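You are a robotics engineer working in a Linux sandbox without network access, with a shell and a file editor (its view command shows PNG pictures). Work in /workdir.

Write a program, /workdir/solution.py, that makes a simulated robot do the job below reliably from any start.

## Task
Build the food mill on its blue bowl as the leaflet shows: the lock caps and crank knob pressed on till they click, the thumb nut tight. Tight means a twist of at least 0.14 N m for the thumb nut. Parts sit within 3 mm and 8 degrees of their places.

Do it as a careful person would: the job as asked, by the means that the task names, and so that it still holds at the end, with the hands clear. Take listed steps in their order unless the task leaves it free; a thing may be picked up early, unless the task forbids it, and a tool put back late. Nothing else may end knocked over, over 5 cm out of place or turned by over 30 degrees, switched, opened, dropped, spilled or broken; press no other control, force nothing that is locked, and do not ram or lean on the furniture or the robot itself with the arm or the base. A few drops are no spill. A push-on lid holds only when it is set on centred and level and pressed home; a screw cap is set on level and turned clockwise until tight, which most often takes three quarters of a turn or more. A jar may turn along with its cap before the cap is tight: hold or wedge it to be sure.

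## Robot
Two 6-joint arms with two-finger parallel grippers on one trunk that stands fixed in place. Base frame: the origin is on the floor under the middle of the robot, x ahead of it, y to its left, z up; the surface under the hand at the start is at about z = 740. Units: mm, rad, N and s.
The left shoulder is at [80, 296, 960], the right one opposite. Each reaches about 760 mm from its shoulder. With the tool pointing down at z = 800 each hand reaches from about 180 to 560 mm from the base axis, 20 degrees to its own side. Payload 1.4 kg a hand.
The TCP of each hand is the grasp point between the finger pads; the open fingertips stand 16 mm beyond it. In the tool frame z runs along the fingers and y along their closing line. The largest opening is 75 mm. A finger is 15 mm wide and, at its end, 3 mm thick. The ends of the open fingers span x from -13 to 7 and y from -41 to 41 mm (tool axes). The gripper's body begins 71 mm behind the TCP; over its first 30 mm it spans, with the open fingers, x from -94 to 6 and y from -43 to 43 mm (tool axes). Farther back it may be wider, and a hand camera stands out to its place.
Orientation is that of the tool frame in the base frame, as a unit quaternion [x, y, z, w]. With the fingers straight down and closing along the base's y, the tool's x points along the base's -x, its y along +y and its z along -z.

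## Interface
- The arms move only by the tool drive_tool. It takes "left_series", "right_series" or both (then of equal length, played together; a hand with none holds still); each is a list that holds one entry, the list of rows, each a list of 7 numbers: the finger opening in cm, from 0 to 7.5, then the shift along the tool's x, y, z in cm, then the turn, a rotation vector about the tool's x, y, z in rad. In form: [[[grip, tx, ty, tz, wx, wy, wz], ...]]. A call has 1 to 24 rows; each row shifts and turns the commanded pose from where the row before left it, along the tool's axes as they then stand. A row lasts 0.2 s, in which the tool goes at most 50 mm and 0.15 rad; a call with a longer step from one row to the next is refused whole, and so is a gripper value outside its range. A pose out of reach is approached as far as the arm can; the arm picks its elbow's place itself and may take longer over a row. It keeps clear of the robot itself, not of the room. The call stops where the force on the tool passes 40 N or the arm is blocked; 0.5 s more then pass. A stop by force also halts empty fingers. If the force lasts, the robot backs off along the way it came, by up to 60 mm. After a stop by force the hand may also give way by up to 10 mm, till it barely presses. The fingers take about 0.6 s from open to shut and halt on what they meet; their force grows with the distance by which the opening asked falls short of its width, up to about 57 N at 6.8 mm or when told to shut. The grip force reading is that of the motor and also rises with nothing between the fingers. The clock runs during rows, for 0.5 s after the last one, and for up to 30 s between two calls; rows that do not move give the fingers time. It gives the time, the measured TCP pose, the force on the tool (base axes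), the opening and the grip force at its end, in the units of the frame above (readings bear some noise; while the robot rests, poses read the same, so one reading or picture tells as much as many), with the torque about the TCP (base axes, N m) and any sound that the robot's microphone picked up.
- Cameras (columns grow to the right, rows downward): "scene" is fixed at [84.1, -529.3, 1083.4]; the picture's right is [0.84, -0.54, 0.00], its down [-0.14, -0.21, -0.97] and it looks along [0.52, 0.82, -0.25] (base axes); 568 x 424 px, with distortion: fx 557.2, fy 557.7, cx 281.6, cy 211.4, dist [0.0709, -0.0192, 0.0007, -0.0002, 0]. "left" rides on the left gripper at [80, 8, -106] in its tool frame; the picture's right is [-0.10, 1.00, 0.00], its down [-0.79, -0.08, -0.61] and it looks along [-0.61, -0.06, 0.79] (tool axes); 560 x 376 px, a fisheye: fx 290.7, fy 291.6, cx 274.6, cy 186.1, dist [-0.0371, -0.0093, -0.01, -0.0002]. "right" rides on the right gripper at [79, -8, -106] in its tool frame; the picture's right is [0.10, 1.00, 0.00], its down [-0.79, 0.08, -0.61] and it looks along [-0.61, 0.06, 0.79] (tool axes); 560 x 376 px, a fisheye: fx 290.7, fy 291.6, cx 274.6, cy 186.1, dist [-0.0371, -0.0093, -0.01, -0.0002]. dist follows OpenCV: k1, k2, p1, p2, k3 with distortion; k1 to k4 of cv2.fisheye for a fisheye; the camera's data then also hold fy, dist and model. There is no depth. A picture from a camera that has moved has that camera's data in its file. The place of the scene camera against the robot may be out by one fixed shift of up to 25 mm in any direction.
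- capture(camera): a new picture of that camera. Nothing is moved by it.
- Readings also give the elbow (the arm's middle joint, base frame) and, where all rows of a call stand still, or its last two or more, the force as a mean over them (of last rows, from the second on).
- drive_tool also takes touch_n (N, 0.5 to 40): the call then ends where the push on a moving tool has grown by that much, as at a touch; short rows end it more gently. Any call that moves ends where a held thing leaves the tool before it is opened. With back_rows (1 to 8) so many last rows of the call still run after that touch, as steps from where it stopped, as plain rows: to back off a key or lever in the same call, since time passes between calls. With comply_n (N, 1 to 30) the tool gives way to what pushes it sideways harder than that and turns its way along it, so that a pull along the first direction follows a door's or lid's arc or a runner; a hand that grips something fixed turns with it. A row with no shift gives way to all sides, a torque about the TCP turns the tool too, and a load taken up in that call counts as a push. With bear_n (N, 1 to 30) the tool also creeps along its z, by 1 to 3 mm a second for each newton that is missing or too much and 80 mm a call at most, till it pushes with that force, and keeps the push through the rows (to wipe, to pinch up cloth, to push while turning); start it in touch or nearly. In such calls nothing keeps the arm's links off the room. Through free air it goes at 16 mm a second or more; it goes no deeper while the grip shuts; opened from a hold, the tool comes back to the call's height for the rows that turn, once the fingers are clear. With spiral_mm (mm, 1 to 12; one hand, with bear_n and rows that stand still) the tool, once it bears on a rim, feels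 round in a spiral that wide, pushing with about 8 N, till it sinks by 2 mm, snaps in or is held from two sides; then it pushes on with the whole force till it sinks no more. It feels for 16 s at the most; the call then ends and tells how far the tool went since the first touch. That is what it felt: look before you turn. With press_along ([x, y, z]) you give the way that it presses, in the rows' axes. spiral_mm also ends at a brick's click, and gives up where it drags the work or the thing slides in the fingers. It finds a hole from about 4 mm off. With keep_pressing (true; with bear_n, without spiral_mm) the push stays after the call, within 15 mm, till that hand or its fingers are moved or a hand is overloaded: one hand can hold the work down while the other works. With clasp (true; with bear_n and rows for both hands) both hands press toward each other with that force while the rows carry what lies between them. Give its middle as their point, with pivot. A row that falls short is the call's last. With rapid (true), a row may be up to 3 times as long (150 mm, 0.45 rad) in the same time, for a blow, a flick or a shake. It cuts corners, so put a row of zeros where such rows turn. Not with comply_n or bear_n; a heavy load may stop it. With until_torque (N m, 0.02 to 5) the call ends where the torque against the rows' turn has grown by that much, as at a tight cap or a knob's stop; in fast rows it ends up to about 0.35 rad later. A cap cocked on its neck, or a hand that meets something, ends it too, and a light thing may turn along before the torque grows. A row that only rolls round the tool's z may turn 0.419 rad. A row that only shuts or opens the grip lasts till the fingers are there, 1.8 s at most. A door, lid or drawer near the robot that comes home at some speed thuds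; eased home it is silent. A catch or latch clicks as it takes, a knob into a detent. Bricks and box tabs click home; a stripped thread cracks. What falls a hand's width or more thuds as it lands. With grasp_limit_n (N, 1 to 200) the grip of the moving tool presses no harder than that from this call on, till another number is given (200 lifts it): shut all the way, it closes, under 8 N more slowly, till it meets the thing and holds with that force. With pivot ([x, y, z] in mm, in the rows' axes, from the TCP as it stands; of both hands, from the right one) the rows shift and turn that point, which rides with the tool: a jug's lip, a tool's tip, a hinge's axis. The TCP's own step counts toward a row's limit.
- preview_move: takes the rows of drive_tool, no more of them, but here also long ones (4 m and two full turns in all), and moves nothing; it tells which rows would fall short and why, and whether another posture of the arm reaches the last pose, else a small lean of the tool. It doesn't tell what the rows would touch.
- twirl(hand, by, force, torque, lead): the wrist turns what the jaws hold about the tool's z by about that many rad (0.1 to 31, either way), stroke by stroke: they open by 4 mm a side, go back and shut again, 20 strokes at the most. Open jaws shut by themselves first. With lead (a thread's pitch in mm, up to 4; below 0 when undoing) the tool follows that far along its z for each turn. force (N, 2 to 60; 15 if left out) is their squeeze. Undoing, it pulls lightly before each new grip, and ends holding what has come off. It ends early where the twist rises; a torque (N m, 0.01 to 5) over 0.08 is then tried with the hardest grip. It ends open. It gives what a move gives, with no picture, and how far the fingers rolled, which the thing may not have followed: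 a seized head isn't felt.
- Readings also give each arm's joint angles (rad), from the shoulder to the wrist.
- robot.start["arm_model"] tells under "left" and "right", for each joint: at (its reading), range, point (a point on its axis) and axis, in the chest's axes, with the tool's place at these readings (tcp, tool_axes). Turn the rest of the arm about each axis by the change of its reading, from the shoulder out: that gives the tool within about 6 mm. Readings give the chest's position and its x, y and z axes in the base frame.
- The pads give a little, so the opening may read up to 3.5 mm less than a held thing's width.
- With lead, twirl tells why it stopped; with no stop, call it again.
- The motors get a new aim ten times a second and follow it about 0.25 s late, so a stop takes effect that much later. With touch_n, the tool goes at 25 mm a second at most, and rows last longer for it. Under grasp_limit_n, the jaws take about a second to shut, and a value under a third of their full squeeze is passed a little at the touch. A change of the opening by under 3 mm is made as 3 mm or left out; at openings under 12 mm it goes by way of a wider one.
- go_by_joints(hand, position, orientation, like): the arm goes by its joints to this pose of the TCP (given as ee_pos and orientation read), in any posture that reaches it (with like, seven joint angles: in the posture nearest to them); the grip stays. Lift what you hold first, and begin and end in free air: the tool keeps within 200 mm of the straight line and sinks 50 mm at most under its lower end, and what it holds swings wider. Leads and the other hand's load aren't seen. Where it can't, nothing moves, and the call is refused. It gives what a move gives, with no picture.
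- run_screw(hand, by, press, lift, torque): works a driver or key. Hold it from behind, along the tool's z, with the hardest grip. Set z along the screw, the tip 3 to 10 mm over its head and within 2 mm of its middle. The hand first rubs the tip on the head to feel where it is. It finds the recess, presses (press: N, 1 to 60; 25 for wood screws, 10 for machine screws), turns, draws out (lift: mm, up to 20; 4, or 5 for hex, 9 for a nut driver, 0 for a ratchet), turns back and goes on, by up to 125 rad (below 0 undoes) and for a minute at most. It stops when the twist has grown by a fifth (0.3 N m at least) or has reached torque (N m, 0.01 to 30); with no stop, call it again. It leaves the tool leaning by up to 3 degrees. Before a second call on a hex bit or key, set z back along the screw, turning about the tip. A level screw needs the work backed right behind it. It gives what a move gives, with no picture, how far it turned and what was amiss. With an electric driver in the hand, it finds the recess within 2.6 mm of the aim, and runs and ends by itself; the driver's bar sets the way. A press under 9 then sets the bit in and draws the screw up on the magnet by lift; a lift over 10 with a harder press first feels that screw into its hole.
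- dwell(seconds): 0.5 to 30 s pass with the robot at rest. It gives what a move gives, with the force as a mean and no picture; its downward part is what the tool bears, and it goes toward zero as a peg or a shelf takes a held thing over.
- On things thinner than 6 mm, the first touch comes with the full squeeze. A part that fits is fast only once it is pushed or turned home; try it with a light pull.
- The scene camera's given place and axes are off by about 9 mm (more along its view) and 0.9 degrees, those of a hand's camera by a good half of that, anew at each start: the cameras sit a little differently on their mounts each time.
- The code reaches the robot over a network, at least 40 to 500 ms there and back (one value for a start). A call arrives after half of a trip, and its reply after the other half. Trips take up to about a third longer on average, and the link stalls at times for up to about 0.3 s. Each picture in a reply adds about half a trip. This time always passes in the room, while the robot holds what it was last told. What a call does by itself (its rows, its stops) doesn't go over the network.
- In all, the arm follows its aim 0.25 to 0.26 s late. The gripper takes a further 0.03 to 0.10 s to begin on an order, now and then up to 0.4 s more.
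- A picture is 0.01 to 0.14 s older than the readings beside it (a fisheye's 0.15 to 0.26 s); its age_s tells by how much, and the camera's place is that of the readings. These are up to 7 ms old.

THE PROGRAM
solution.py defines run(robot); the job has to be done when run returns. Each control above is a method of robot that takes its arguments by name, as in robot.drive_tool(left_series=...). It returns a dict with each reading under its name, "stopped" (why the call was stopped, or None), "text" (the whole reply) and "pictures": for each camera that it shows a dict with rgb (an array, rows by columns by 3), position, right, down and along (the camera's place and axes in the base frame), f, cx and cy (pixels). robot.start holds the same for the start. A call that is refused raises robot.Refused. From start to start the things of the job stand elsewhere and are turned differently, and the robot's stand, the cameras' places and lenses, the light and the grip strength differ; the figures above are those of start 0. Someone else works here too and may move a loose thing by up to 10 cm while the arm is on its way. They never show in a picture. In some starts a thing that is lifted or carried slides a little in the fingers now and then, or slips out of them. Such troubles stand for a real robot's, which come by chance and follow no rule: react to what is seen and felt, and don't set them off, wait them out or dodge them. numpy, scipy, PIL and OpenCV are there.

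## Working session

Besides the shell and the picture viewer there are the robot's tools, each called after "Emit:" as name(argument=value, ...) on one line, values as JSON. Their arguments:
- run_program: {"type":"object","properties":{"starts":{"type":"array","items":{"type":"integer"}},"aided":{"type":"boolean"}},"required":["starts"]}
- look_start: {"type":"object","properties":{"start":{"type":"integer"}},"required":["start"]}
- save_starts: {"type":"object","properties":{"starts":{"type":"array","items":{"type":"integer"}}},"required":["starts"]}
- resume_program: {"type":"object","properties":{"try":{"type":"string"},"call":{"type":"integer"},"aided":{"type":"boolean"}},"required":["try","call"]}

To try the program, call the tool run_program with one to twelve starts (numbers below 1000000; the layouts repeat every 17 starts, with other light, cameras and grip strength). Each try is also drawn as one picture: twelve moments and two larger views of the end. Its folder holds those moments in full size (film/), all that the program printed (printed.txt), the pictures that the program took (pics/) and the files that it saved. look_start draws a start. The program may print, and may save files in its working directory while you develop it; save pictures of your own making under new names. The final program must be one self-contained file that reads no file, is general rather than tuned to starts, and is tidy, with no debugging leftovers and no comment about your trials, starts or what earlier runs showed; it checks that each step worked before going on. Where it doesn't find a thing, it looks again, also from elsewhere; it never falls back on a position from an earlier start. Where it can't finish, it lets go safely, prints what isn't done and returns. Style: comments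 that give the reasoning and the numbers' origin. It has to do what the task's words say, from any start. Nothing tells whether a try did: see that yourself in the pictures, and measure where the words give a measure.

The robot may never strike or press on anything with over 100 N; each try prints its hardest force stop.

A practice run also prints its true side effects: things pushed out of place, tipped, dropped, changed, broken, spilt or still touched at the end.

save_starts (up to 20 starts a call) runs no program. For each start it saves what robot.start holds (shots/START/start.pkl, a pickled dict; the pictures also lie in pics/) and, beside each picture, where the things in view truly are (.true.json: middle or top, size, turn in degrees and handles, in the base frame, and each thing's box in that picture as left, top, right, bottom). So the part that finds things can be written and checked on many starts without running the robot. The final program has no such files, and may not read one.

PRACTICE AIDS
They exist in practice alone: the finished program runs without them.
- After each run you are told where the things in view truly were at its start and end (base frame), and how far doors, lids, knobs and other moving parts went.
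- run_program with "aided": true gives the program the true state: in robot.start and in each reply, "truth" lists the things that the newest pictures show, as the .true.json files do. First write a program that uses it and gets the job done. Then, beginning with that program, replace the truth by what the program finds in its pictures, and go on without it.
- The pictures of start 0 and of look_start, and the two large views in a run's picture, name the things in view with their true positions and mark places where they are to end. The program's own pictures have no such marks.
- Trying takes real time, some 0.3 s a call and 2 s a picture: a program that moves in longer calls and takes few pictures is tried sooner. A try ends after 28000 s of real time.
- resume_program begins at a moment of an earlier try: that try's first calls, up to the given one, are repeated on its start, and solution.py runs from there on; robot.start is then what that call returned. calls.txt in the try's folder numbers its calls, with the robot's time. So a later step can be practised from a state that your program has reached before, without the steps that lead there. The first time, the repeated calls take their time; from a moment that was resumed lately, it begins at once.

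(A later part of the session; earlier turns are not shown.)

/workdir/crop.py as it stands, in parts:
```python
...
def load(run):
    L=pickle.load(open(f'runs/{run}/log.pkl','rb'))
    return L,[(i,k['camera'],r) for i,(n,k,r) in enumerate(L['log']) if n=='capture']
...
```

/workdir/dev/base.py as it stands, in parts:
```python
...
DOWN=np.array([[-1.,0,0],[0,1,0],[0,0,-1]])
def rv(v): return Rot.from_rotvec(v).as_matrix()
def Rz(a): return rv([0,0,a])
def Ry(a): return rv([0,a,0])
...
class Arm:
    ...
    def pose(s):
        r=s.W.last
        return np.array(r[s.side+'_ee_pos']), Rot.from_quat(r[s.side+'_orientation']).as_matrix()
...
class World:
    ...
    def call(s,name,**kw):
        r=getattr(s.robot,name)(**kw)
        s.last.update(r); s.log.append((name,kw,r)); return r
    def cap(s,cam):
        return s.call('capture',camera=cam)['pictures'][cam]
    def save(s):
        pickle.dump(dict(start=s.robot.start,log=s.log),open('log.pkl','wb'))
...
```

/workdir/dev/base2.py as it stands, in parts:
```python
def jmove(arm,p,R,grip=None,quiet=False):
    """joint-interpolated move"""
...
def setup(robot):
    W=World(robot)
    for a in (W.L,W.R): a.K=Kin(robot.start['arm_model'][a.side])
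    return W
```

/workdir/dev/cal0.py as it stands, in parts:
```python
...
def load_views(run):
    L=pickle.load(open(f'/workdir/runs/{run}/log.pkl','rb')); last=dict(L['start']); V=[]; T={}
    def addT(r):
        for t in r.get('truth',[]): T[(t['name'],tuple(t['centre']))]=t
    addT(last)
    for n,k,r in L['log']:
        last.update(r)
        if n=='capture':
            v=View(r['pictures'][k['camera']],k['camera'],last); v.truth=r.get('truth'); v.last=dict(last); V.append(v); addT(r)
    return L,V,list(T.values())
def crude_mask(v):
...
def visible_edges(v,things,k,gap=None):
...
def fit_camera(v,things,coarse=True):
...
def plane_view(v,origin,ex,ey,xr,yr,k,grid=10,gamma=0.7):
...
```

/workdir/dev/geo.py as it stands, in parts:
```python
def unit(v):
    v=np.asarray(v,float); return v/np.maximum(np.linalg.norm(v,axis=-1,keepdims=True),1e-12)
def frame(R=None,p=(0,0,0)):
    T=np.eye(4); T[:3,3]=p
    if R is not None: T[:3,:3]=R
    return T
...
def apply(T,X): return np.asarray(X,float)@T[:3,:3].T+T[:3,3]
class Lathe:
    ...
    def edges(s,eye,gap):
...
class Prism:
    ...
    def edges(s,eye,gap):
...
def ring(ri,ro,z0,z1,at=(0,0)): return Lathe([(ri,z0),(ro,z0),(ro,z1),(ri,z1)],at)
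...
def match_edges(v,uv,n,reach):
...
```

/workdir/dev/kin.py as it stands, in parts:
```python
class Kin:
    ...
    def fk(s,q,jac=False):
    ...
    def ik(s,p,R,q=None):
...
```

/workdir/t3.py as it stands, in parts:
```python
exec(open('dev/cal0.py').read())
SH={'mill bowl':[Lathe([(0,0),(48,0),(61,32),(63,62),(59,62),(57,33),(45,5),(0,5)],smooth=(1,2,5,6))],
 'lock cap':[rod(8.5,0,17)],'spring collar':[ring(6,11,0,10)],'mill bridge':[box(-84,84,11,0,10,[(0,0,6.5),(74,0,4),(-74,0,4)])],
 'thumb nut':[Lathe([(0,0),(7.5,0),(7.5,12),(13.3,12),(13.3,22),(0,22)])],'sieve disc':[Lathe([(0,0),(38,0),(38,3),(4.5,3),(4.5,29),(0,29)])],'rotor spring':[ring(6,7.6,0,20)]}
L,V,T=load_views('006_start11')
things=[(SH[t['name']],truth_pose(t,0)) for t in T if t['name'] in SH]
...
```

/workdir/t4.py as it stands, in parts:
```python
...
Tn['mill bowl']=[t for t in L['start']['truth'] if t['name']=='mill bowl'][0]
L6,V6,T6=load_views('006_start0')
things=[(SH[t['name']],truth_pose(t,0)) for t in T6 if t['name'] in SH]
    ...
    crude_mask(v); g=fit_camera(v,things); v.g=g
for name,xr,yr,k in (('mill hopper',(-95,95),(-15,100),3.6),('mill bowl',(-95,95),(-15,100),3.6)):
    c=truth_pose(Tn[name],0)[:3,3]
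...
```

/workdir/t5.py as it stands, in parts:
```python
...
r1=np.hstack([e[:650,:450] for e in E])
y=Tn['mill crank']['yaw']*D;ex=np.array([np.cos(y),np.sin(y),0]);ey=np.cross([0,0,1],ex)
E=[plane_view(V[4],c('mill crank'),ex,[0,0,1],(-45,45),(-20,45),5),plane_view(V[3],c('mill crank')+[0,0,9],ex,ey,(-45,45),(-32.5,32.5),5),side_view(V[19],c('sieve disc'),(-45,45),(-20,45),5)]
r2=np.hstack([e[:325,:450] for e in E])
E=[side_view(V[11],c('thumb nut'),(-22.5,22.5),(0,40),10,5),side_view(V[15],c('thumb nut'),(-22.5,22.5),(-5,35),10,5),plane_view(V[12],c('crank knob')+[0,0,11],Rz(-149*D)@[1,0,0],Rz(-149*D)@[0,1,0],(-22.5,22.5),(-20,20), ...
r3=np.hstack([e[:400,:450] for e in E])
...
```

View /workdir/v/a.png

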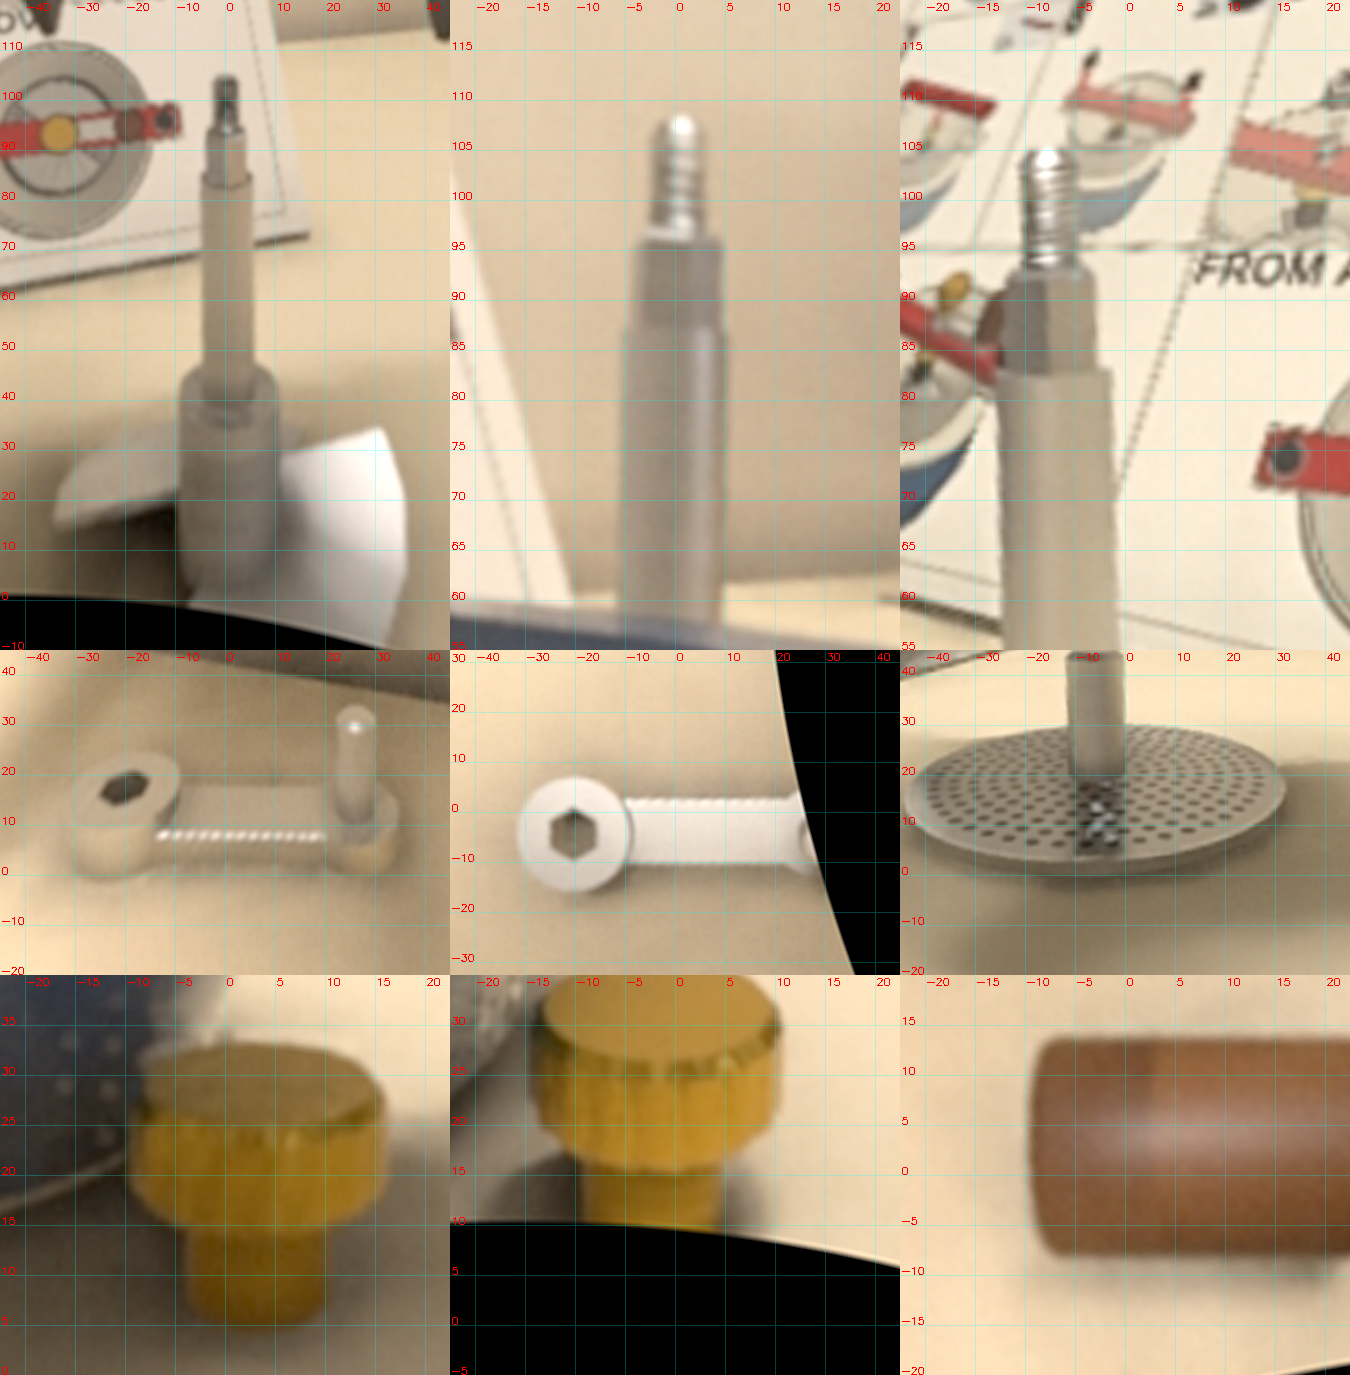

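```bash
cd /workdir; cat > dev/shapes_p.py <<'E'
P0=dict(b_rf=50,b_zm=32,b_ro=63,b_ri=58.5,b_rfi=46,b_zf=5,b_zmi=33,b_h=62,
 h_R=62,h_Ri=59,h_z=69,h_rn=42,h_zf1=15,h_zf0=12,h_rfl=64,h_rs=41,h_rin=38.5,h_zin=13,h_rl=33,h_zl=4,h_ex=85,h_ey=12,h_ez0=65,h_ez1=70,h_px=74,h_pr=3.5,h_pz=92,
 r_rh=10,r_zh=36,r_rs=5.5,r_zs=77,r_rx=4.4,r_zx=87,r_rt=3,r_zt=99,
 d_r=38,d_t=3,d_rp=5.5,d_h=28.5,
 c_rh=11.5,c_zh=10,c_w=6.5,c_za=7,c_x=48,c_rb=7.5,c_rp=4,c_zp=25.5,c_ri=4.8,
 br_l=84,br_w=11,br_h=10,br_r0=6.3,br_r1=4.2,br_x=74,
 n_rn=7,n_zn=12,n_r=13.2,n_h=21.5,cap_r=8.4,cap_h=16.6,co_ri=6.2,co_r=11,co_h=10,s_ri=6,s_r=7.7,s_h=20,k_r=11,k_h=31.5)
def make(name,P):
    class p: pass
    p.__dict__.get('x'); p=type('p',(),P)
    if name=='mill bowl': return [Lathe([(0,0),(p.b_rf,0),(p.b_ro,p.b_zm),(p.b_ro,p.b_h),(p.b_ri,p.b_h),(p.b_ri,p.b_zmi),(p.b_rfi,p.b_zf),(0,p.b_zf)])]
    if name=='mill hopper': return [Lathe([(p.h_rl,0),(p.h_rs,0),(p.h_rs,p.h_zf0),(p.h_rfl,p.h_zf0),(p.h_rfl,p.h_zf1),(p.h_rn,p.h_zf1),(p.h_R,p.h_z),(p.h_Ri,p.h_z),(p.h_rin,p.h_zin),(p.h_rin,p.h_zl),(p.h_rl,p.h_zl)],smooth=(5,)),
        box(60,p.h_ex,p.h_ey,p.h_ez0,p.h_ez1),box(-p.h_ex,-60,p.h_ey,p.h_ez0,p.h_ez1),rod(p.h_pr,p.h_ez1,p.h_pz,(p.h_px,0)),rod(p.h_pr,p.h_ez1,p.h_pz,(-p.h_px,0))]
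    if name=='mill rotor': return [Lathe([(0,0),(p.r_rh,0),(p.r_rh,p.r_zh),(p.r_rs,p.r_zh),(p.r_rs,p.r_zs),(p.r_rx,p.r_zs),(p.r_rx,p.r_zx),(p.r_rt,p.r_zx),(p.r_rt,p.r_zt),(0,p.r_zt)],smooth=(1,3,5,7))]
    if name=='sieve disc': return [Lathe([(0,0),(p.d_r,0),(p.d_r,p.d_t),(p.d_rp,p.d_t),(p.d_rp,p.d_h),(0,p.d_h)],smooth=(3,))]
    if name=='mill crank': return [ring(p.c_ri,p.c_rh,0,p.c_zh),box(9,p.c_x-3,p.c_w,0,p.c_za),rod(p.c_rb,0,p.c_za,(p.c_x,0)),rod(p.c_rp,p.c_za,p.c_zp,(p.c_x,0))]
    if name=='mill bridge': return [box(-p.br_l,p.br_l,p.br_w,0,p.br_h,[(0,0,p.br_r0),(p.br_x,0,p.br_r1),(-p.br_x,0,p.br_r1)])]
    if name=='thumb nut': return [Lathe([(0,0),(p.n_rn,0),(p.n_rn,p.n_zn),(p.n_r,p.n_zn),(p.n_r,p.n_h),(0,p.n_h)])]
    if name=='lock cap': return [rod(p.cap_r,0,p.cap_h)]
    if name=='spring collar': return [ring(p.co_ri,p.co_r,0,p.co_h)]
    if name=='rotor spring': return [ring(p.s_ri,p.s_r,0,p.s_h)]
    if name=='crank knob': return [rod(p.k_r,-p.k_h/2,p.k_h/2)]
PRE={'mill bowl':'b_','mill hopper':'h_','mill rotor':'r_','sieve disc':'d_','mill crank':'c_','mill bridge':'br_','thumb nut':'n_','lock cap':'cap_','spring collar':'co_','rotor spring':'s_','crank knob':'k_'}
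def tpose(t):
    T=frame(Rz(t['yaw']*D),[t['centre'][0],t['centre'][1],740.])
    if t['name']=='mill crank': T=T@frame(None,[-22,0,0])
    if t['name']=='crank knob': T=T@frame(Ry(np.pi/2),[0,0,11])
    return T
E
cat > t6.py <<'E'
exec(open('dev/cal0.py').read());exec(open('dev/shapes_p.py').read())
P=dict(P0); keys=list(P)
sets=[]
for run in ('006_start0','006_start8','006_start11'):
    L,V,T=load_views(run); T=[t for t in T if t['name'] in PRE]; V=V[:90]
    things=[(make(t['name'],P),tpose(t)) for t in T]
    for v in V: crude_mask(v); v.g=fit_camera(v,things)
    V=[v for v in V if v.g>0.4]; print(run,len(V),np.mean([v.g for v in V]))
    sets.append(dict(run=run,V=V,T=T,poses=[tpose(t) for t in T],model=L['start']['arm_model']))
def all_edges(shape,eye,gap): return np.vstack([s.edges(eye,gap)[0] for s in shape])
for it,reach in enumerate((4,3,3,2.5,2,2,2)):
    nk=len(keys); N=nk+36*len(sets); H=np.zeros((N,N)); g=np.zeros(N); back=[]; tot=[]
    alt={k:make([n for n in PRE if k.startswith(PRE[n]) and k.split('_')[0]+'_'==PRE[n]][0],{**P,k:P[k]+0.002}) for k in keys}
    for si,S in enumerate(sets):
        things=[(make(t['name'],P),T) for t,T in zip(S['T'],S['poses'])]
        for v in S['V']:
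            Js=[];rs=[];ws=[]
            for j,t in enumerate(S['T']):
                X,uv,n,idx,gap=visible_edges(v,things,j)
                if len(X)<3: continue
                T=things[j][1]; off,w=match_edges(v,uv,n,reach); r=-off
                x=apply(inv(v.T)@T,X); Jx=np.stack([((v.pix(x+0.01*e)-uv)*n).sum(1)/0.01 for e in np.eye(3)],1)
                Jw=Jx@v.T[:3,:3].T; J=np.zeros((len(X),N+6)); J[:,N:]=np.c_[-Jx,np.cross(Jx,x)]
                o=nk+36*si+3*j; J[:,o:o+2]=Jw[:,:2]; J[:,o+2]=np.cross(X@T[:3,:3].T,Jw)[:,2] if t['name'] in('mill hopper','mill crank','mill bridge','crank knob') else 0
                eye=apply(inv(T),v.T[:3,3]); n0=len(all_edges(things[j][0],eye,gap))
                for ki,k in enumerate(keys):
                    if k.split('_')[0]+'_'==PRE[t['name']]:
                        X2=all_edges(alt[k],eye,gap)
                        if len(X2)==n0: J[:,ki]=(((X2[idx]-X)/0.002)*(Jw@T[:3,:3])).sum(1)
                Js.append(J);rs.append(r);ws.append(w/(1+(r/(reach/4))**2))
            J=np.vstack(Js);r=np.concatenate(rs);w=np.concatenate(ws); tot.append((w*r*r).sum()/w.sum())
            A=J.T@(J*w[:,None]); b=J.T@(w*r); C=np.linalg.inv(A[N:,N:]+np.diag([1e-3]*3+[10]*3)); B=A[:N,N:]
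            H+=A[:N,:N]-B@C@B.T; g+=b[:N]-B@C@b[N:]; back.append((v,C,B,b[N:])); v.cov=C
        for j,t in enumerate(S['T']):
            o=nk+36*si+3*j; T0=tpose(t); H[o:o+3,o:o+3]+=np.diag([20,20,1e3]); g[o:o+2]+=20*(S['poses'][j]-T0)[:2,3]
    for ki,k in enumerate(keys):
        wt=300 if k in('b_h',) else 2
        H[ki,ki]+=wt; g[ki]+=wt*(P[k]-P0[k])
    d=-np.linalg.solve(H+1e-6*np.eye(N),g)
    for ki,k in enumerate(keys): P[k]+=d[ki]
    for si,S in enumerate(sets):
        for j in range(len(S['T'])):
            o=nk+36*si+3*j; T=S['poses'][j]; S['poses'][j]=frame(Rz(d[o+2])@T[:3,:3],T[:3,3]+[d[o],d[o+1],0])
    for v,C,B,b in back:
        e=-C@(b+B.T@d); v.T=v.T@frame(rv(e[3:]),e[:3])
    print(it,'rms',np.sqrt(np.mean(tot)),flush=True)
print({k:round(float(x),1) for k,x in P.items()})
for S in sets: print([(t['name'][-6:],np.round((T-tpose(t))[:2,3],1).tolist()) for t,T in zip(S['T'],S['poses'])])
pickle.dump((P,[dict(run=S['run'],model=S['model'],T=S['T'],poses=S['poses'],V=[dict(side=v.side,T=v.T,read=v.read,q=v.q,tool=v.tool,cov=v.cov,g=v.g,last={k:x for k,x in v.last.items() if k not in('pictures','truth','arm_model')},pic=v.pic) for v in S['V']]) for S in sets]),open('ba.pkl','wb'))
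E
time python3 t6.py
```

```text
006_start0 88 0.5803982
006_start8 89 0.56852186
006_start11 82 0.5475173
0 rms 0.6866905412460679
1 rms 0.5109643385877002
2 rms 0.47384999236929404
3 rms 0.4164892333412645
4 rms 0.36315464466684666
5 rms 0.3595222929320404
6 rms 0.35628759705379853
{'b_rf': 49.0, 'b_zm': 33.1, 'b_ro': 62.4, 'b_ri': 57.1, 'b_rfi': 45.0, 'b_zf': 8.6, 'b_zmi': 33.6, 'b_h': 61.1, 'h_R': 62.8, 'h_Ri': 59.0, 'h_z': 68.2, 'h_rn': 42.9, 'h_zf1': 17.1, 'h_zf0': 17.1, 'h_rfl': 64.4, 'h_rs': 38.8, 'h_rin': 39.0, 'h_zin': 13.2, 'h_rl': 33.0, 'h_zl': 1.3, 'h_ex': 85.1, 'h_ey': 12.9, 'h_ez0': 68.3, 'h_ez1': 69.6, 'h_px': 73.3, 'h_pr': 3.7, 'h_pz': 90.3, 'r_rh': 10.3, 'r_zh': 33.4, 'r_rs': 5.3, 'r_zs': 77.0, 'r_rx': 4.5, 'r_zx': 86.9, 'r_rt': 3.1, 'r_zt': 97.7, 'd_r': 38.1, 'd_t': 0.7, 'd_rp': 5.8, 'd_h': 26.8, 'c_rh': 10.9, 'c_zh': 10.0, 'c_w': 6.6, 'c_za': 5.3, 'c_x': 47.9, 'c_rb': 8.9, 'c_rp': 3.8, 'c_zp': 24.2, 'c_ri': 4.4, 'br_l': 84.4, 'br_w': 10.9, 'br_h': 9.4, 'br_r0': 5.6, 'br_r1': 3.9, 'br_x': 73.0, 'n_rn': 7.4, 'n_zn': 12.8, 'n_r': 13.2, 'n_h': 20.5, 'cap_r': 7.8, 'cap_h': 15.1, 'co_ri': 5.9, 'co_r': 10.6, 'co_h': 9.3, 's_ri': 6.9, 's_r': 7.4, 's_h': 19.2, 'k_r': 10.5, 'k_h': 30.2}
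[('l bowl', [-0.2, 0.5]), ('hopper', [0.5, 0.5]), ('e disc', [0.0, -0.1]), (' rotor', [-0.3, 0.1]), ('spring', [-0.4, 0.1]), ('collar', [-0.4, 0.4]), ('bridge', [0.4, 0.1]), (' crank', [0.8, -0.4]), ('ck cap', [0.5, -0.3]), ('ck cap', [-0.4, -0.2]), ('mb nut', [-0.1, -0.3]), ('k knob', [-0.3, -0.3])]
[('l bowl', [-0.3, -0.2]), ('hopper', [-0.1, 0.4]), ('e disc', [0.2, -0.5]), (' rotor', [-0.2, 0.3]), ('spring', [0.0, -0.1]), ('collar', [-0.1, -0.0]), ('bridge', [0.4, 0.0]), (' crank', [0.3, 0.7]), ('ck cap', [0.3, -0.4]), ('ck cap', [-0.1, 0.2]), ('mb nut', [0.0, -0.2]), ('k knob', [-0.5, -0.3])]
[('l bowl', [-0.5, -0.3]), ('hopper', [0.9, 0.1]), ('e disc', [0.7, 0.0]), (' rotor', [0.3, -0.3]), ('spring', [0.3, 0.5]), ('collar', [0.1, 0.2]), ('bridge', [-0.2, -0.0]), (' crank', [-1.0, -0.9]), ('ck cap', [0.0, 0.2]), ('ck cap', [-0.4, 0.3]), ('mb nut', [-0.1, 0.3]), ('k knob', [-0.1, -0.0])]
real	3m46.802s
user	5m38.782s
sys	0m5.358s
```

```bash
cd /workdir; cat > t7.py <<'E'
exec(open('dev/cal0.py').read())
from scipy.optimize import least_squares
P,sets=pickle.load(open('ba.pkl','rb'))
def err(A,B):
    E=inv(A)@B; return np.r_[E[:3,3],Rot.from_matrix(E[:3,:3]).as_rotvec()]
rows=[]
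for S in sets:
  for side in ('left','right'):
    K=Kin(S['model'][side]); V=[v for v in S['V'] if v['side']==side and np.sqrt(np.trace(v['cov'][:3,:3]))<1.0]
    M=inv(V[0]['tool'])@V[0]['read']
    for v in V:
        v['qq'],_=K.ik(v['tool'][:3,3],v['tool'][:3,:3],v['q'])
        v['L']=np.linalg.cholesky(np.linalg.inv(v['cov']*4+np.diag([.2**2]*3+[(.04*D)**2]*3))).T
    def pred(x,v):
        p,R=K.fk(v['qq']+x[:6]); return frame(R,p)@M@frame(rv(x[9:12]),x[6:9])
    def res(x): return np.concatenate([v['L']@err(v['T'],pred(x,v)) for v in V]+[x[:6]/.05,x[6:9]/5,x[9:12]/.01])
    o=least_squares(res,np.zeros(12),loss='soft_l1',x_scale=[.01]*6+[1]*3+[.01]*3); x=o.x
    print(S['run'],side,len(V),'offs',x[:6]/D,'mount',x[6:9],x[9:]/D,'chi',np.sqrt(np.mean(o.fun**2)))
    E=np.array([err(v['T'],pred(x,v)) for v in V]); print('   cam resid sd',E[:,:3].std(0),E[:,3:].std(0)/D)
    Mx=M@frame(rv(x[9:12]),x[6:9]); dq=[]
    for v in V:
        Tt=v['T']@inv(Mx); q,_=K.ik(Tt[:3,3],Tt[:3,:3],v['qq']); dq.append(q-v['qq'])
        p,R,J,Pp,A=K.fk(v['qq'],True)
        F=np.r_[v['last'][side+'_wrist_force'],np.array(v['last'][side+'_torque'])*1000]
        rows.append((S['run'],side,v['qq'],q-v['qq'],J.T@F/1000,Pp,A,p,R))
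    print('   joint resid sd',np.std(dq,0)/D)
pickle.dump(rows,open('rows.pkl','wb'))
E
python3 t7.py; python3 -c "import matplotlib; print(matplotlib.__version__)"
```

```text
006_start0 left 39 offs [ 0.61  0.58 -0.36  0.51  2.16  1.3 ] mount [-1.33 -1.32 -8.09] [0.21 0.53 0.33] chi 2.536718174084172
   cam resid sd [0.76 1.26 0.7 ] [0.28 0.15 0.24]
   joint resid sd [0.13 0.33 0.64 0.48 0.3  0.18]
006_start0 right 22 offs [-0.35  1.55 -0.58  1.37  1.56  2.39] mount [-3.38  6.47  6.18] [ 0.03 -0.07  0.14] chi 2.9164803905239363
   cam resid sd [1.13 1.58 1.4 ] [0.18 0.22 0.17]
   joint resid sd [0.18 0.3  0.57 0.43 0.23 0.25]
006_start8 left 37 offs [ 0.2   0.73 -0.7   1.02  0.39 -2.45] mount [ 0.45 -1.09  1.99] [-0.08 -0.15 -0.04] chi 4.232902339159898
   cam resid sd [2.04 1.63 1.51] [0.2  0.18 0.27]
   joint resid sd [0.29 0.53 1.06 0.7  0.25 0.36]
006_start8 right 35 offs [ 0.08  1.26 -0.74  0.78  0.63 -2.75] mount [-1.18  5.86  7.25] [-0.1   0.34  0.17] chi 2.2092975280608007
   cam resid sd [1.11 1.47 1.07] [0.24 0.18 0.11]
   joint resid sd [0.22 0.37 0.66 0.51 0.23 0.26]
006_start11 left 30 offs [-0.48  1.59 -1.72  2.67 -0.02  1.68] mount [ 2.44  5.16 10.39] [-0.1  -0.39 -0.54] chi 4.35217218754232
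   cam resid sd [2.43 2.59 1.58] [0.14 0.15 0.21]
   joint resid sd [0.41 0.59 1.43 0.99 0.14 0.49]
006_start11 right 29 offs [-0.3   1.22 -0.7   1.05  0.44 -1.27] mount [-3.52 -0.98 -5.96] [0.16 0.18 0.19] chi 2.6412781616849665
   cam resid sd [1.08 1.59 0.93] [0.21 0.19 0.15]
   joint resid sd [0.16 0.29 0.61 0.44 0.2  0.22]Traceback (most recent call last):
  File "<string>", line 1, in <module>
    import matplotlib; print(matplotlib.__version__)
    ^^^^^^^^^^^^^^^^^
ModuleNotFoundError: No module named 'matplotlib'
```

```bash
cd /workdir; cat > t8.py <<'E'
exec(open('dev/cal0.py').read())
P,sets=pickle.load(open('ba.pkl','rb'))
def err(A,B):
    E=inv(A)@B; return np.r_[E[:3,3],Rot.from_matrix(E[:3,:3]).as_rotvec()]
def cols(K,v,M):
    p,R,J,Pp,A=K.fk(v['qq'],True); Tc=frame(R,p)@M; Rc=Tc[:3,:3]; c=Tc[:3,3]
    def tw(a,pt): return np.r_[Rc.T@np.cross(a,c-pt),Rc.T@a]
    def tr(a): return np.r_[Rc.T@a,0,0,0]
    Jq=[tw(A[i],Pp[i]) for i in range(6)]
    # masses: upper arm, forearm, wrist, gripper
    com=[None,(Pp[1]+Pp[2])/2,(Pp[2]+Pp[3])/2,Pp[4],Pp[5],p+R@[-40,0,-100]]; m=[0,1.3,1.0,.4,.4,.7]
    tau=[sum(A[i]@np.cross(com[k]-Pp[i],[0,0,-9.81*m[k]]) for k in range(max(i,1),6))/1000 for i in range(6)]
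    F=np.r_[v['last'][v['side']+'_wrist_force'],np.array(v['last'][v['side']+'_torque'])*1000]; tf=J.T@F/1000
    G={'off':[j*D for j in Jq],'mount':[np.eye(6)[i]*(1 if i<3 else D) for i in range(6)],
       'flex':[Jq[i]*tau[i]*D for i in range(1,5)],
       'flex1':[sum(Jq[i]*tau[i]*D for i in range(1,3))],
       'base':[tr(e) for e in np.eye(3)]+[tw(e,Pp[0])*D for e in np.eye(3)[:2]],
       'link':[tr(unit(Pp[2]-Pp[1])),tr(unit(Pp[3]-Pp[2])),tr(unit(Pp[4]-Pp[3]))],
       'gain':[Jq[i]*(v['qq'][i]-K.at[i])*D for i in range(6)],
       'fric':[Jq[i]*tf[i]*D for i in range(6)],
       'sin':[Jq[i]*f(v['qq'][i])*D for i in range(6) for f in (np.sin,np.cos)],
       'sag':[tr([0,0,1])*tau[1],tr([0,0,1])*tau[1]**2/10],
       'obj':[tr(e) for e in np.eye(3)]}
    return G,err(Tc,v['T'])
for groups in (['off','mount'],['off','mount','obj'],['off','mount','flex'],['off','mount','base'],['off','mount','link'],['off','mount','gain'],['off','mount','fric'],['off','mount','flex','base'],['off','mount','flex','link'],['off','mount','flex','gain'],['off','mount','flex','base','link'],['off','mount','flex','base','link','gain','fric']):
  out=[];xs=[]
  for S in sets:
   for side in ('left','right'):
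    K=Kin(S['model'][side]); V=[v for v in S['V'] if v['side']==side and np.sqrt(np.trace(v['cov'][:3,:3]))<1.0]
    M=inv(V[0]['tool'])@V[0]['read'];A=[];b=[]
    for v in V:
        if 'G' not in v:
            v['qq'],_=K.ik(v['tool'][:3,3],v['tool'][:3,:3],v['q']); v['G'],v['e']=cols(K,v,M)
            v['L']=np.linalg.cholesky(np.linalg.inv(v['cov']*4+np.diag([.2**2]*3+[(.04*D)**2]*3))).T
        A.append(v['L']@np.array(sum([v['G'][g] for g in groups],[])).T); b.append(v['L']@v['e'])
    A=np.vstack(A);b=np.concatenate(b);w=np.ones(len(b))
    for _ in range(8):
        x=np.linalg.solve(A.T@(A*w[:,None])+np.eye(A.shape[1])/25,A.T@(w*b)); r=A@x-b; w=1/np.sqrt(1+r*r/2)
    out.append(1.48*np.median(np.abs(r)));xs.append(x)
  print(groups,np.array(out))
  if groups[2:] in (['flex','base','link'],['flex','link'],['flex'],['link']): print(np.array(xs))
E
python3 t8.py
```

```text
['off', 'mount'] [2.07 1.94 3.01 1.66 2.35 1.97]
['off', 'mount', 'obj'] [2.02 2.17 1.88 1.72 1.49 1.97]
['off', 'mount', 'flex'] [2.08 1.81 2.69 1.69 2.32 1.76]
[[ 0.57  0.79 -0.58  0.53  2.09  1.59 -1.07 -1.94 -7.83  0.2   0.35  0.65 -0.01 -0.01  0.38 -0.38]
 [-0.21  2.06 -2.09  1.09  1.81  0.99 -0.62  7.    4.82  0.17 -0.94  1.4  -0.03  0.27  0.04 -1.53]
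 [ 0.2   1.46 -0.86  1.13  0.35 -2.2   0.87 -1.61  1.96 -0.17 -0.27  0.19 -0.06 -0.05  0.45  0.16]
 [ 0.1   1.36 -1.27  1.04  0.6  -2.51 -1.34  4.15  8.65 -0.2   0.48 -0.02 -0.02  0.03  0.52  0.32]
 [-0.5   2.58 -2.39  2.71  0.02  0.73  0.51  3.96 10.33 -0.19  0.2  -1.27 -0.08  0.03  0.64 -0.02]
 [-0.26  1.33 -1.69  1.14  0.45 -2.31 -1.44 -1.86 -5.1   0.15 -0.48  1.06 -0.01  0.14  0.41 -0.09]]
['off', 'mount', 'base'] [1.35 1.26 1.63 1.25 1.42 1.41]
['off', 'mount', 'link'] [2.06 1.92 2.73 1.64 2.09 1.67]
[[ 0.59  0.74 -0.33  0.41  2.12  1.61 -1.08 -2.78 -6.97  0.18  0.35  0.64  0.26  2.93 -4.19]
 [-0.29  1.9  -0.6   1.09  1.65  0.94 -0.59  3.94  7.65 -0.03 -0.96  1.32  0.4   3.87 -6.59]
 [ 0.19  0.44  0.02  0.82  0.35 -2.15  0.81 -2.12  2.14 -0.16 -0.31  0.23  1.28  4.59 -2.4 ]
 [ 0.1   1.4  -0.54  0.57  0.61 -2.57 -1.39  3.99  8.44 -0.15  0.47  0.04  0.32  3.89 -5.3 ]
 [-0.46  1.33 -0.79  2.22  0.06  0.73  0.51  3.23 10.74 -0.19  0.21 -1.33  0.21  7.52 -6.03]
 [-0.27  1.51 -0.67  0.82  0.44 -2.39 -1.49 -3.01 -4.47  0.13 -0.51  1.11  0.45  3.63 -6.25]]
['off', 'mount', 'gain'] [2.13 1.86 2.6  1.86 2.52 1.62]
['off', 'mount', 'fric'] [2.06 1.69 2.8  1.65 2.27 1.94]
['off', 'mount', 'flex', 'base'] [1.16 1.15 1.54 1.23 1.29 1.27]
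['off', 'mount', 'flex', 'link'] [2.01 1.89 2.7  1.5  1.91 1.77]
[[ 0.58 -0.51  0.62  0.48  2.11  1.61 -1.07 -2.67 -7.09  0.19  0.34  0.63  0.06 -0.1   0.59 -0.19  0.83  2.92  0.28]
 [-0.22  2.24 -1.47  0.88  1.79  0.98 -0.61  6.42  5.31  0.16 -0.94  1.38 -0.02  0.16 -0.15 -1.38 -0.56  2.39 -4.46]
 [ 0.19 -0.74  0.4   1.06  0.36 -2.15  0.81 -2.73  2.91 -0.18 -0.3   0.23  0.06 -0.02  0.54  0.37  2.03  4.82  1.15]
 [ 0.09 -0.11 -0.54  1.09  0.58 -2.56 -1.36  2.18 10.21 -0.27  0.47  0.03  0.06  0.06  0.54  0.88  1.38  3.8  -0.56]
 [-0.47  0.68 -0.63  2.51  0.06  0.76  0.47  2.27 11.53 -0.26  0.19 -1.29  0.02 -0.06  0.77  0.37  1.16  6.04 -1.69]
 [-0.26  0.09 -0.98  1.28  0.43 -2.32 -1.43 -3.96 -3.71  0.05 -0.5   1.08  0.04  0.13  0.46  0.44  1.51  2.77 -0.07]]
['off', 'mount', 'flex', 'gain'] [2.17 1.81 2.6  1.41 2.41 1.61]
['off', 'mount', 'flex', 'base', 'link'] [1.22 1.09 1.42 1.13 1.21 1.29]
[[ 0.63  1.02  0.57  0.25  2.23  1.56 -0.99 -3.39 -6.07  0.22  0.4   0.51  0.03 -0.09  0.52  1.43  1.92 -0.83  0.9  -0.18 -1.23 -0.37  1.53 -1.22]
 [ 0.28  2.    0.12  1.2   0.91  1.79 -0.17  4.48  7.61  0.05 -0.9   1.24 -0.02  0.01  0.09  0.7   9.19 -2.26 -1.61 -0.06 -1.48 -0.89 -0.11 -2.31]
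 [-0.1   0.22  1.58  0.92  0.41 -2.65  1.17 -1.43  1.02 -0.2  -0.26 -0.08  0.04 -0.2   0.5   1.19  6.76 -4.71 -4.99 -0.12 -1.11  0.5   0.96 -2.26]
 [ 0.22  0.37  0.28  1.18  0.27 -2.32 -1.23  2.15  9.85 -0.25  0.49  0.01  0.04 -0.1   0.51  1.15  3.71  0.14 -2.04 -0.11 -0.63  1.17  1.58 -1.16]
 [-0.13  0.37  0.9   2.49 -0.02  1.13  0.27  2.98 10.07 -0.25  0.21 -1.21  0.03 -0.19  0.58  1.24  9.59  1.03 -3.55 -0.02 -0.54  0.3   2.22 -3.17]
 [-0.04  0.8   0.36  1.01 -0.18 -2.02 -1.35 -3.14 -4.13  0.05 -0.54  1.15  0.02 -0.03  0.33  1.2   5.42 -0.43 -0.2  -0.18 -1.12 -0.27  0.57 -0.44]]
['off', 'mount', 'flex', 'base', 'link', 'gain', 'fric'] [1.07 0.88 1.24 0.99 1.07 0.98]
```

```bash
cd /workdir; cat > t9.py <<'E'
exec(open('dev/cal0.py').read())
L,V,T=load_views('006_start11')
def en(v,b,k):
    im=v.rgb[b[1]:b[3],b[0]:b[2],::-1]; im=cv2.resize(im,None,fx=k,fy=k,interpolation=cv2.INTER_CUBIC)
    return np.uint8(255*np.clip(im/170,0,1)**0.8)
Vl=[v for v in V[:45]]
med=np.uint8(np.median([v.rgb for v in Vl],0)); v=Vl[0]; v.rgb=med
a=en(v,(60,120,510,376),3)
# side view of the left fingers, from the right camera, in the left tool's x-z plane
P,sets=pickle.load(open('ba.pkl','rb'))
Em=[inv(v['read'])@v['T'] for v in sets[2]['V'] if v['side']=='right']
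Em=frame(Rot.from_matrix([e[:3,:3] for e in Em]).mean().as_matrix(),np.median([e[:3,3] for e in Em],0))
o=[]
for v in (V[-8],V[-4]):
    v.T=v.read@Em; R=Rot.from_quat(v.last['left_orientation']).as_matrix(); p=np.array(v.last['left_ee_pos'])
    sg=np.sign((v.T[:3,3]-p)@R[:,1])
    o.append(plane_view(v,p+R[:,1]*sg*(v.last['left_opening']/2+3),-R[:,0],-R[:,2],(-30,120),(-30,100),4.5,10,0.5))
cv2.imwrite('v/a.png',np.vstack([a,np.hstack(o)[:,:1350]]))
E
python3 t9.py
```

```text
(no output)
```

View /workdir/v/a.png

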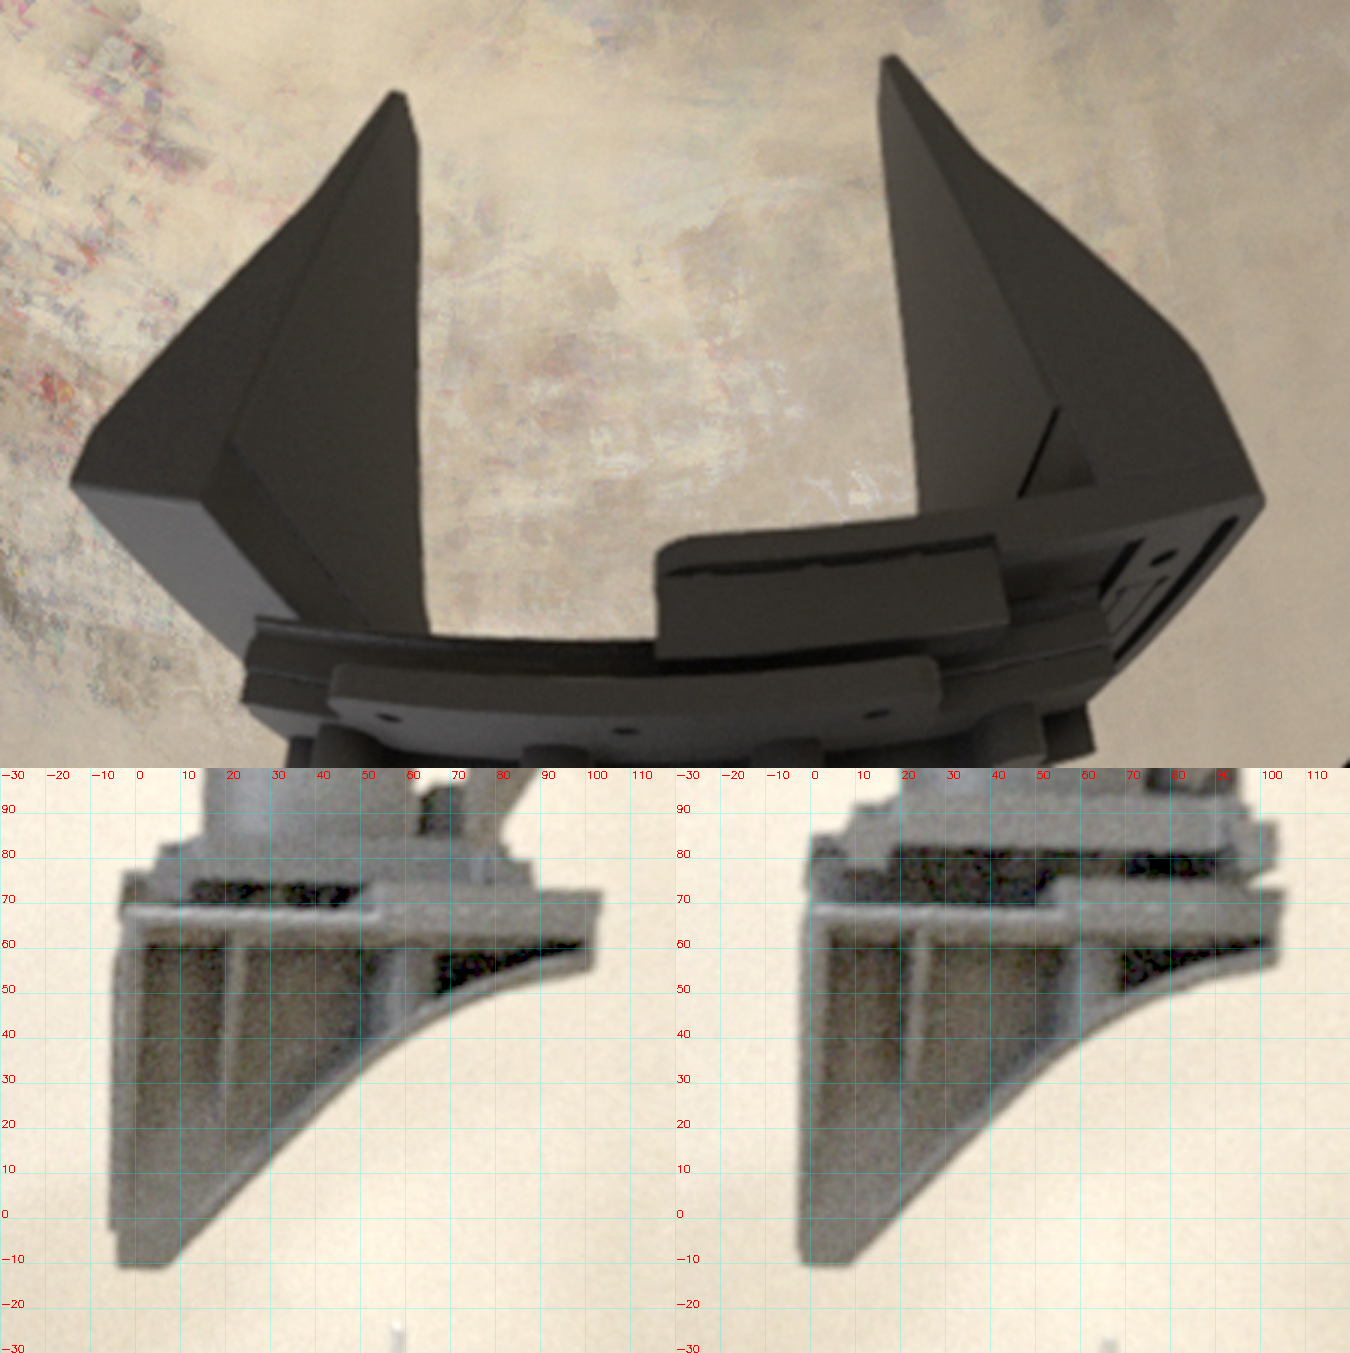

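```bash
cd /workdir; cat > dev/e5.py <<'E'
def run(robot):
    W=setup(robot); L=W.L; R=W.R
    for arm,sg in ((L,1),(R,-1)):
        jmove(arm,[340,sg*200,930],Ry(15*D)@DOWN,quiet=True)
        for g in (75,50,28,14,0):
            W.call('drive_tool',**{arm.side+'_series':[[[g/10,0,0,0,0,0,0]]*2]}); arm.grip=g
            W.cap(arm.side)
    # steps of single joints, for stiffness and friction
    for arm,p in ((L,[480,200,900]),(R,[450,-100,900])):
        Rr=Ry(-25*D)@DOWN
        jmove(arm,p,Rr,quiet=True)
        K=arm.K; q0,_=K.ik(arm.cp,arm.cR,np.array(W.last[arm.side+'_joint angles'])[K.idx])
        for a in (0,1,2,3,4,5,4,3,2,1,0,-1,-2,-3,-4,-5,-4,-3,-2,-1,0):
            q=q0+a*np.array([.2,.4,.4,1,.6,.6])*D
            p,Rr=K.fk(q)
            rows=arm.rows(p,Rr); rows+=[[arm.grip/10,0,0,0,0,0,0]]*2
            r=W.call('drive_tool',**{arm.side+'_series':[rows]}); arm.cp,arm.cR=p,Rr
            pp,RR=arm.pose(); qm,_=K.ik(pp,RR,q)
            J=K.fk(qm,True)[2]; tau=J.T@np.r_[r[arm.side+'_wrist_force'],np.array(r[arm.side+'_torque'])*1000]/1000
            print(a,'cmd',(q-q0)/D,'q',(qm-q0)/D,'tau',tau)
        jmove(arm,[340,200 if arm is L else -200,930],DOWN,quiet=True)
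    print(r['text'])
    W.save()
E
cat dev/base.py dev/kin.py dev/base2.py dev/e5.py > solution.py; cat > t10.py <<'E'
exec(open('dev/cal0.py').read())
from scipy.optimize import least_squares
from scipy.special import erf
for run in ('006_start11','006_start0','006_start8'):
  L,V,T=load_views(run)
  for VV in (V[:45],V[45:90]):
    med=np.median([v.rgb[:,:,1] for v in VV],0)
    # a stretch of the outer edge of the picture's left finger
    y0=int(np.flatnonzero((med[100:,150:230]<70).any(1))[0])+100+50
    pts=[]
    xs=[np.flatnonzero(med[y,60:230]<(med[y,60:230].min()+med[y,60:80].mean())/2)[0]+60 for y in range(y0,y0+25)]
    k=np.polyfit(range(y0,y0+25),xs,1)
    Y,X=np.mgrid[y0:y0+25,60:230]; d=(X-np.polyval(k,Y))/np.hypot(1,k[0]); m=np.abs(d)<6; I=med[Y,X][m]; d=d[m]; Yr=Y[m]-y0-12
    def f(p): return (p[0]**p[4]+(p[1]**p[4]-p[0]**p[4])*.5*(1+erf((d-p[2]-p[5]*Yr)/p[3]/2**.5)))**(1/p[4])-I
    o=least_squares(f,[150,50,0,1,1.5,0]); print(run,'bright,dark,pos,sigma,gamma',o.x,np.std(o.fun))
E
python3 t10.py
```

```text
006_start11 bright,dark,pos,sigma,gamma [128.43  22.7   -1.72   0.42  11.98   0.  ] 4.038244219863141
006_start11 bright,dark,pos,sigma,gamma [131.78  25.33  -1.5    0.75   4.75  -0.01] 2.289603119812877
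006_start0 bright,dark,pos,sigma,gamma [146.07  25.44  -1.98   0.47  12.18   0.  ] 4.098633810368655
006_start0 bright,dark,pos,sigma,gamma [159.28  27.95  -1.14   0.49   5.49  -0.  ] 6.478990736497012
006_start8 bright,dark,pos,sigma,gamma [142.96  25.44  -1.52   0.37  11.72   0.01] 3.3009193745185805
006_start8 bright,dark,pos,sigma,gamma [143.09  27.39  -1.05   0.79   3.24  -0.01] 2.8501598028280113
```

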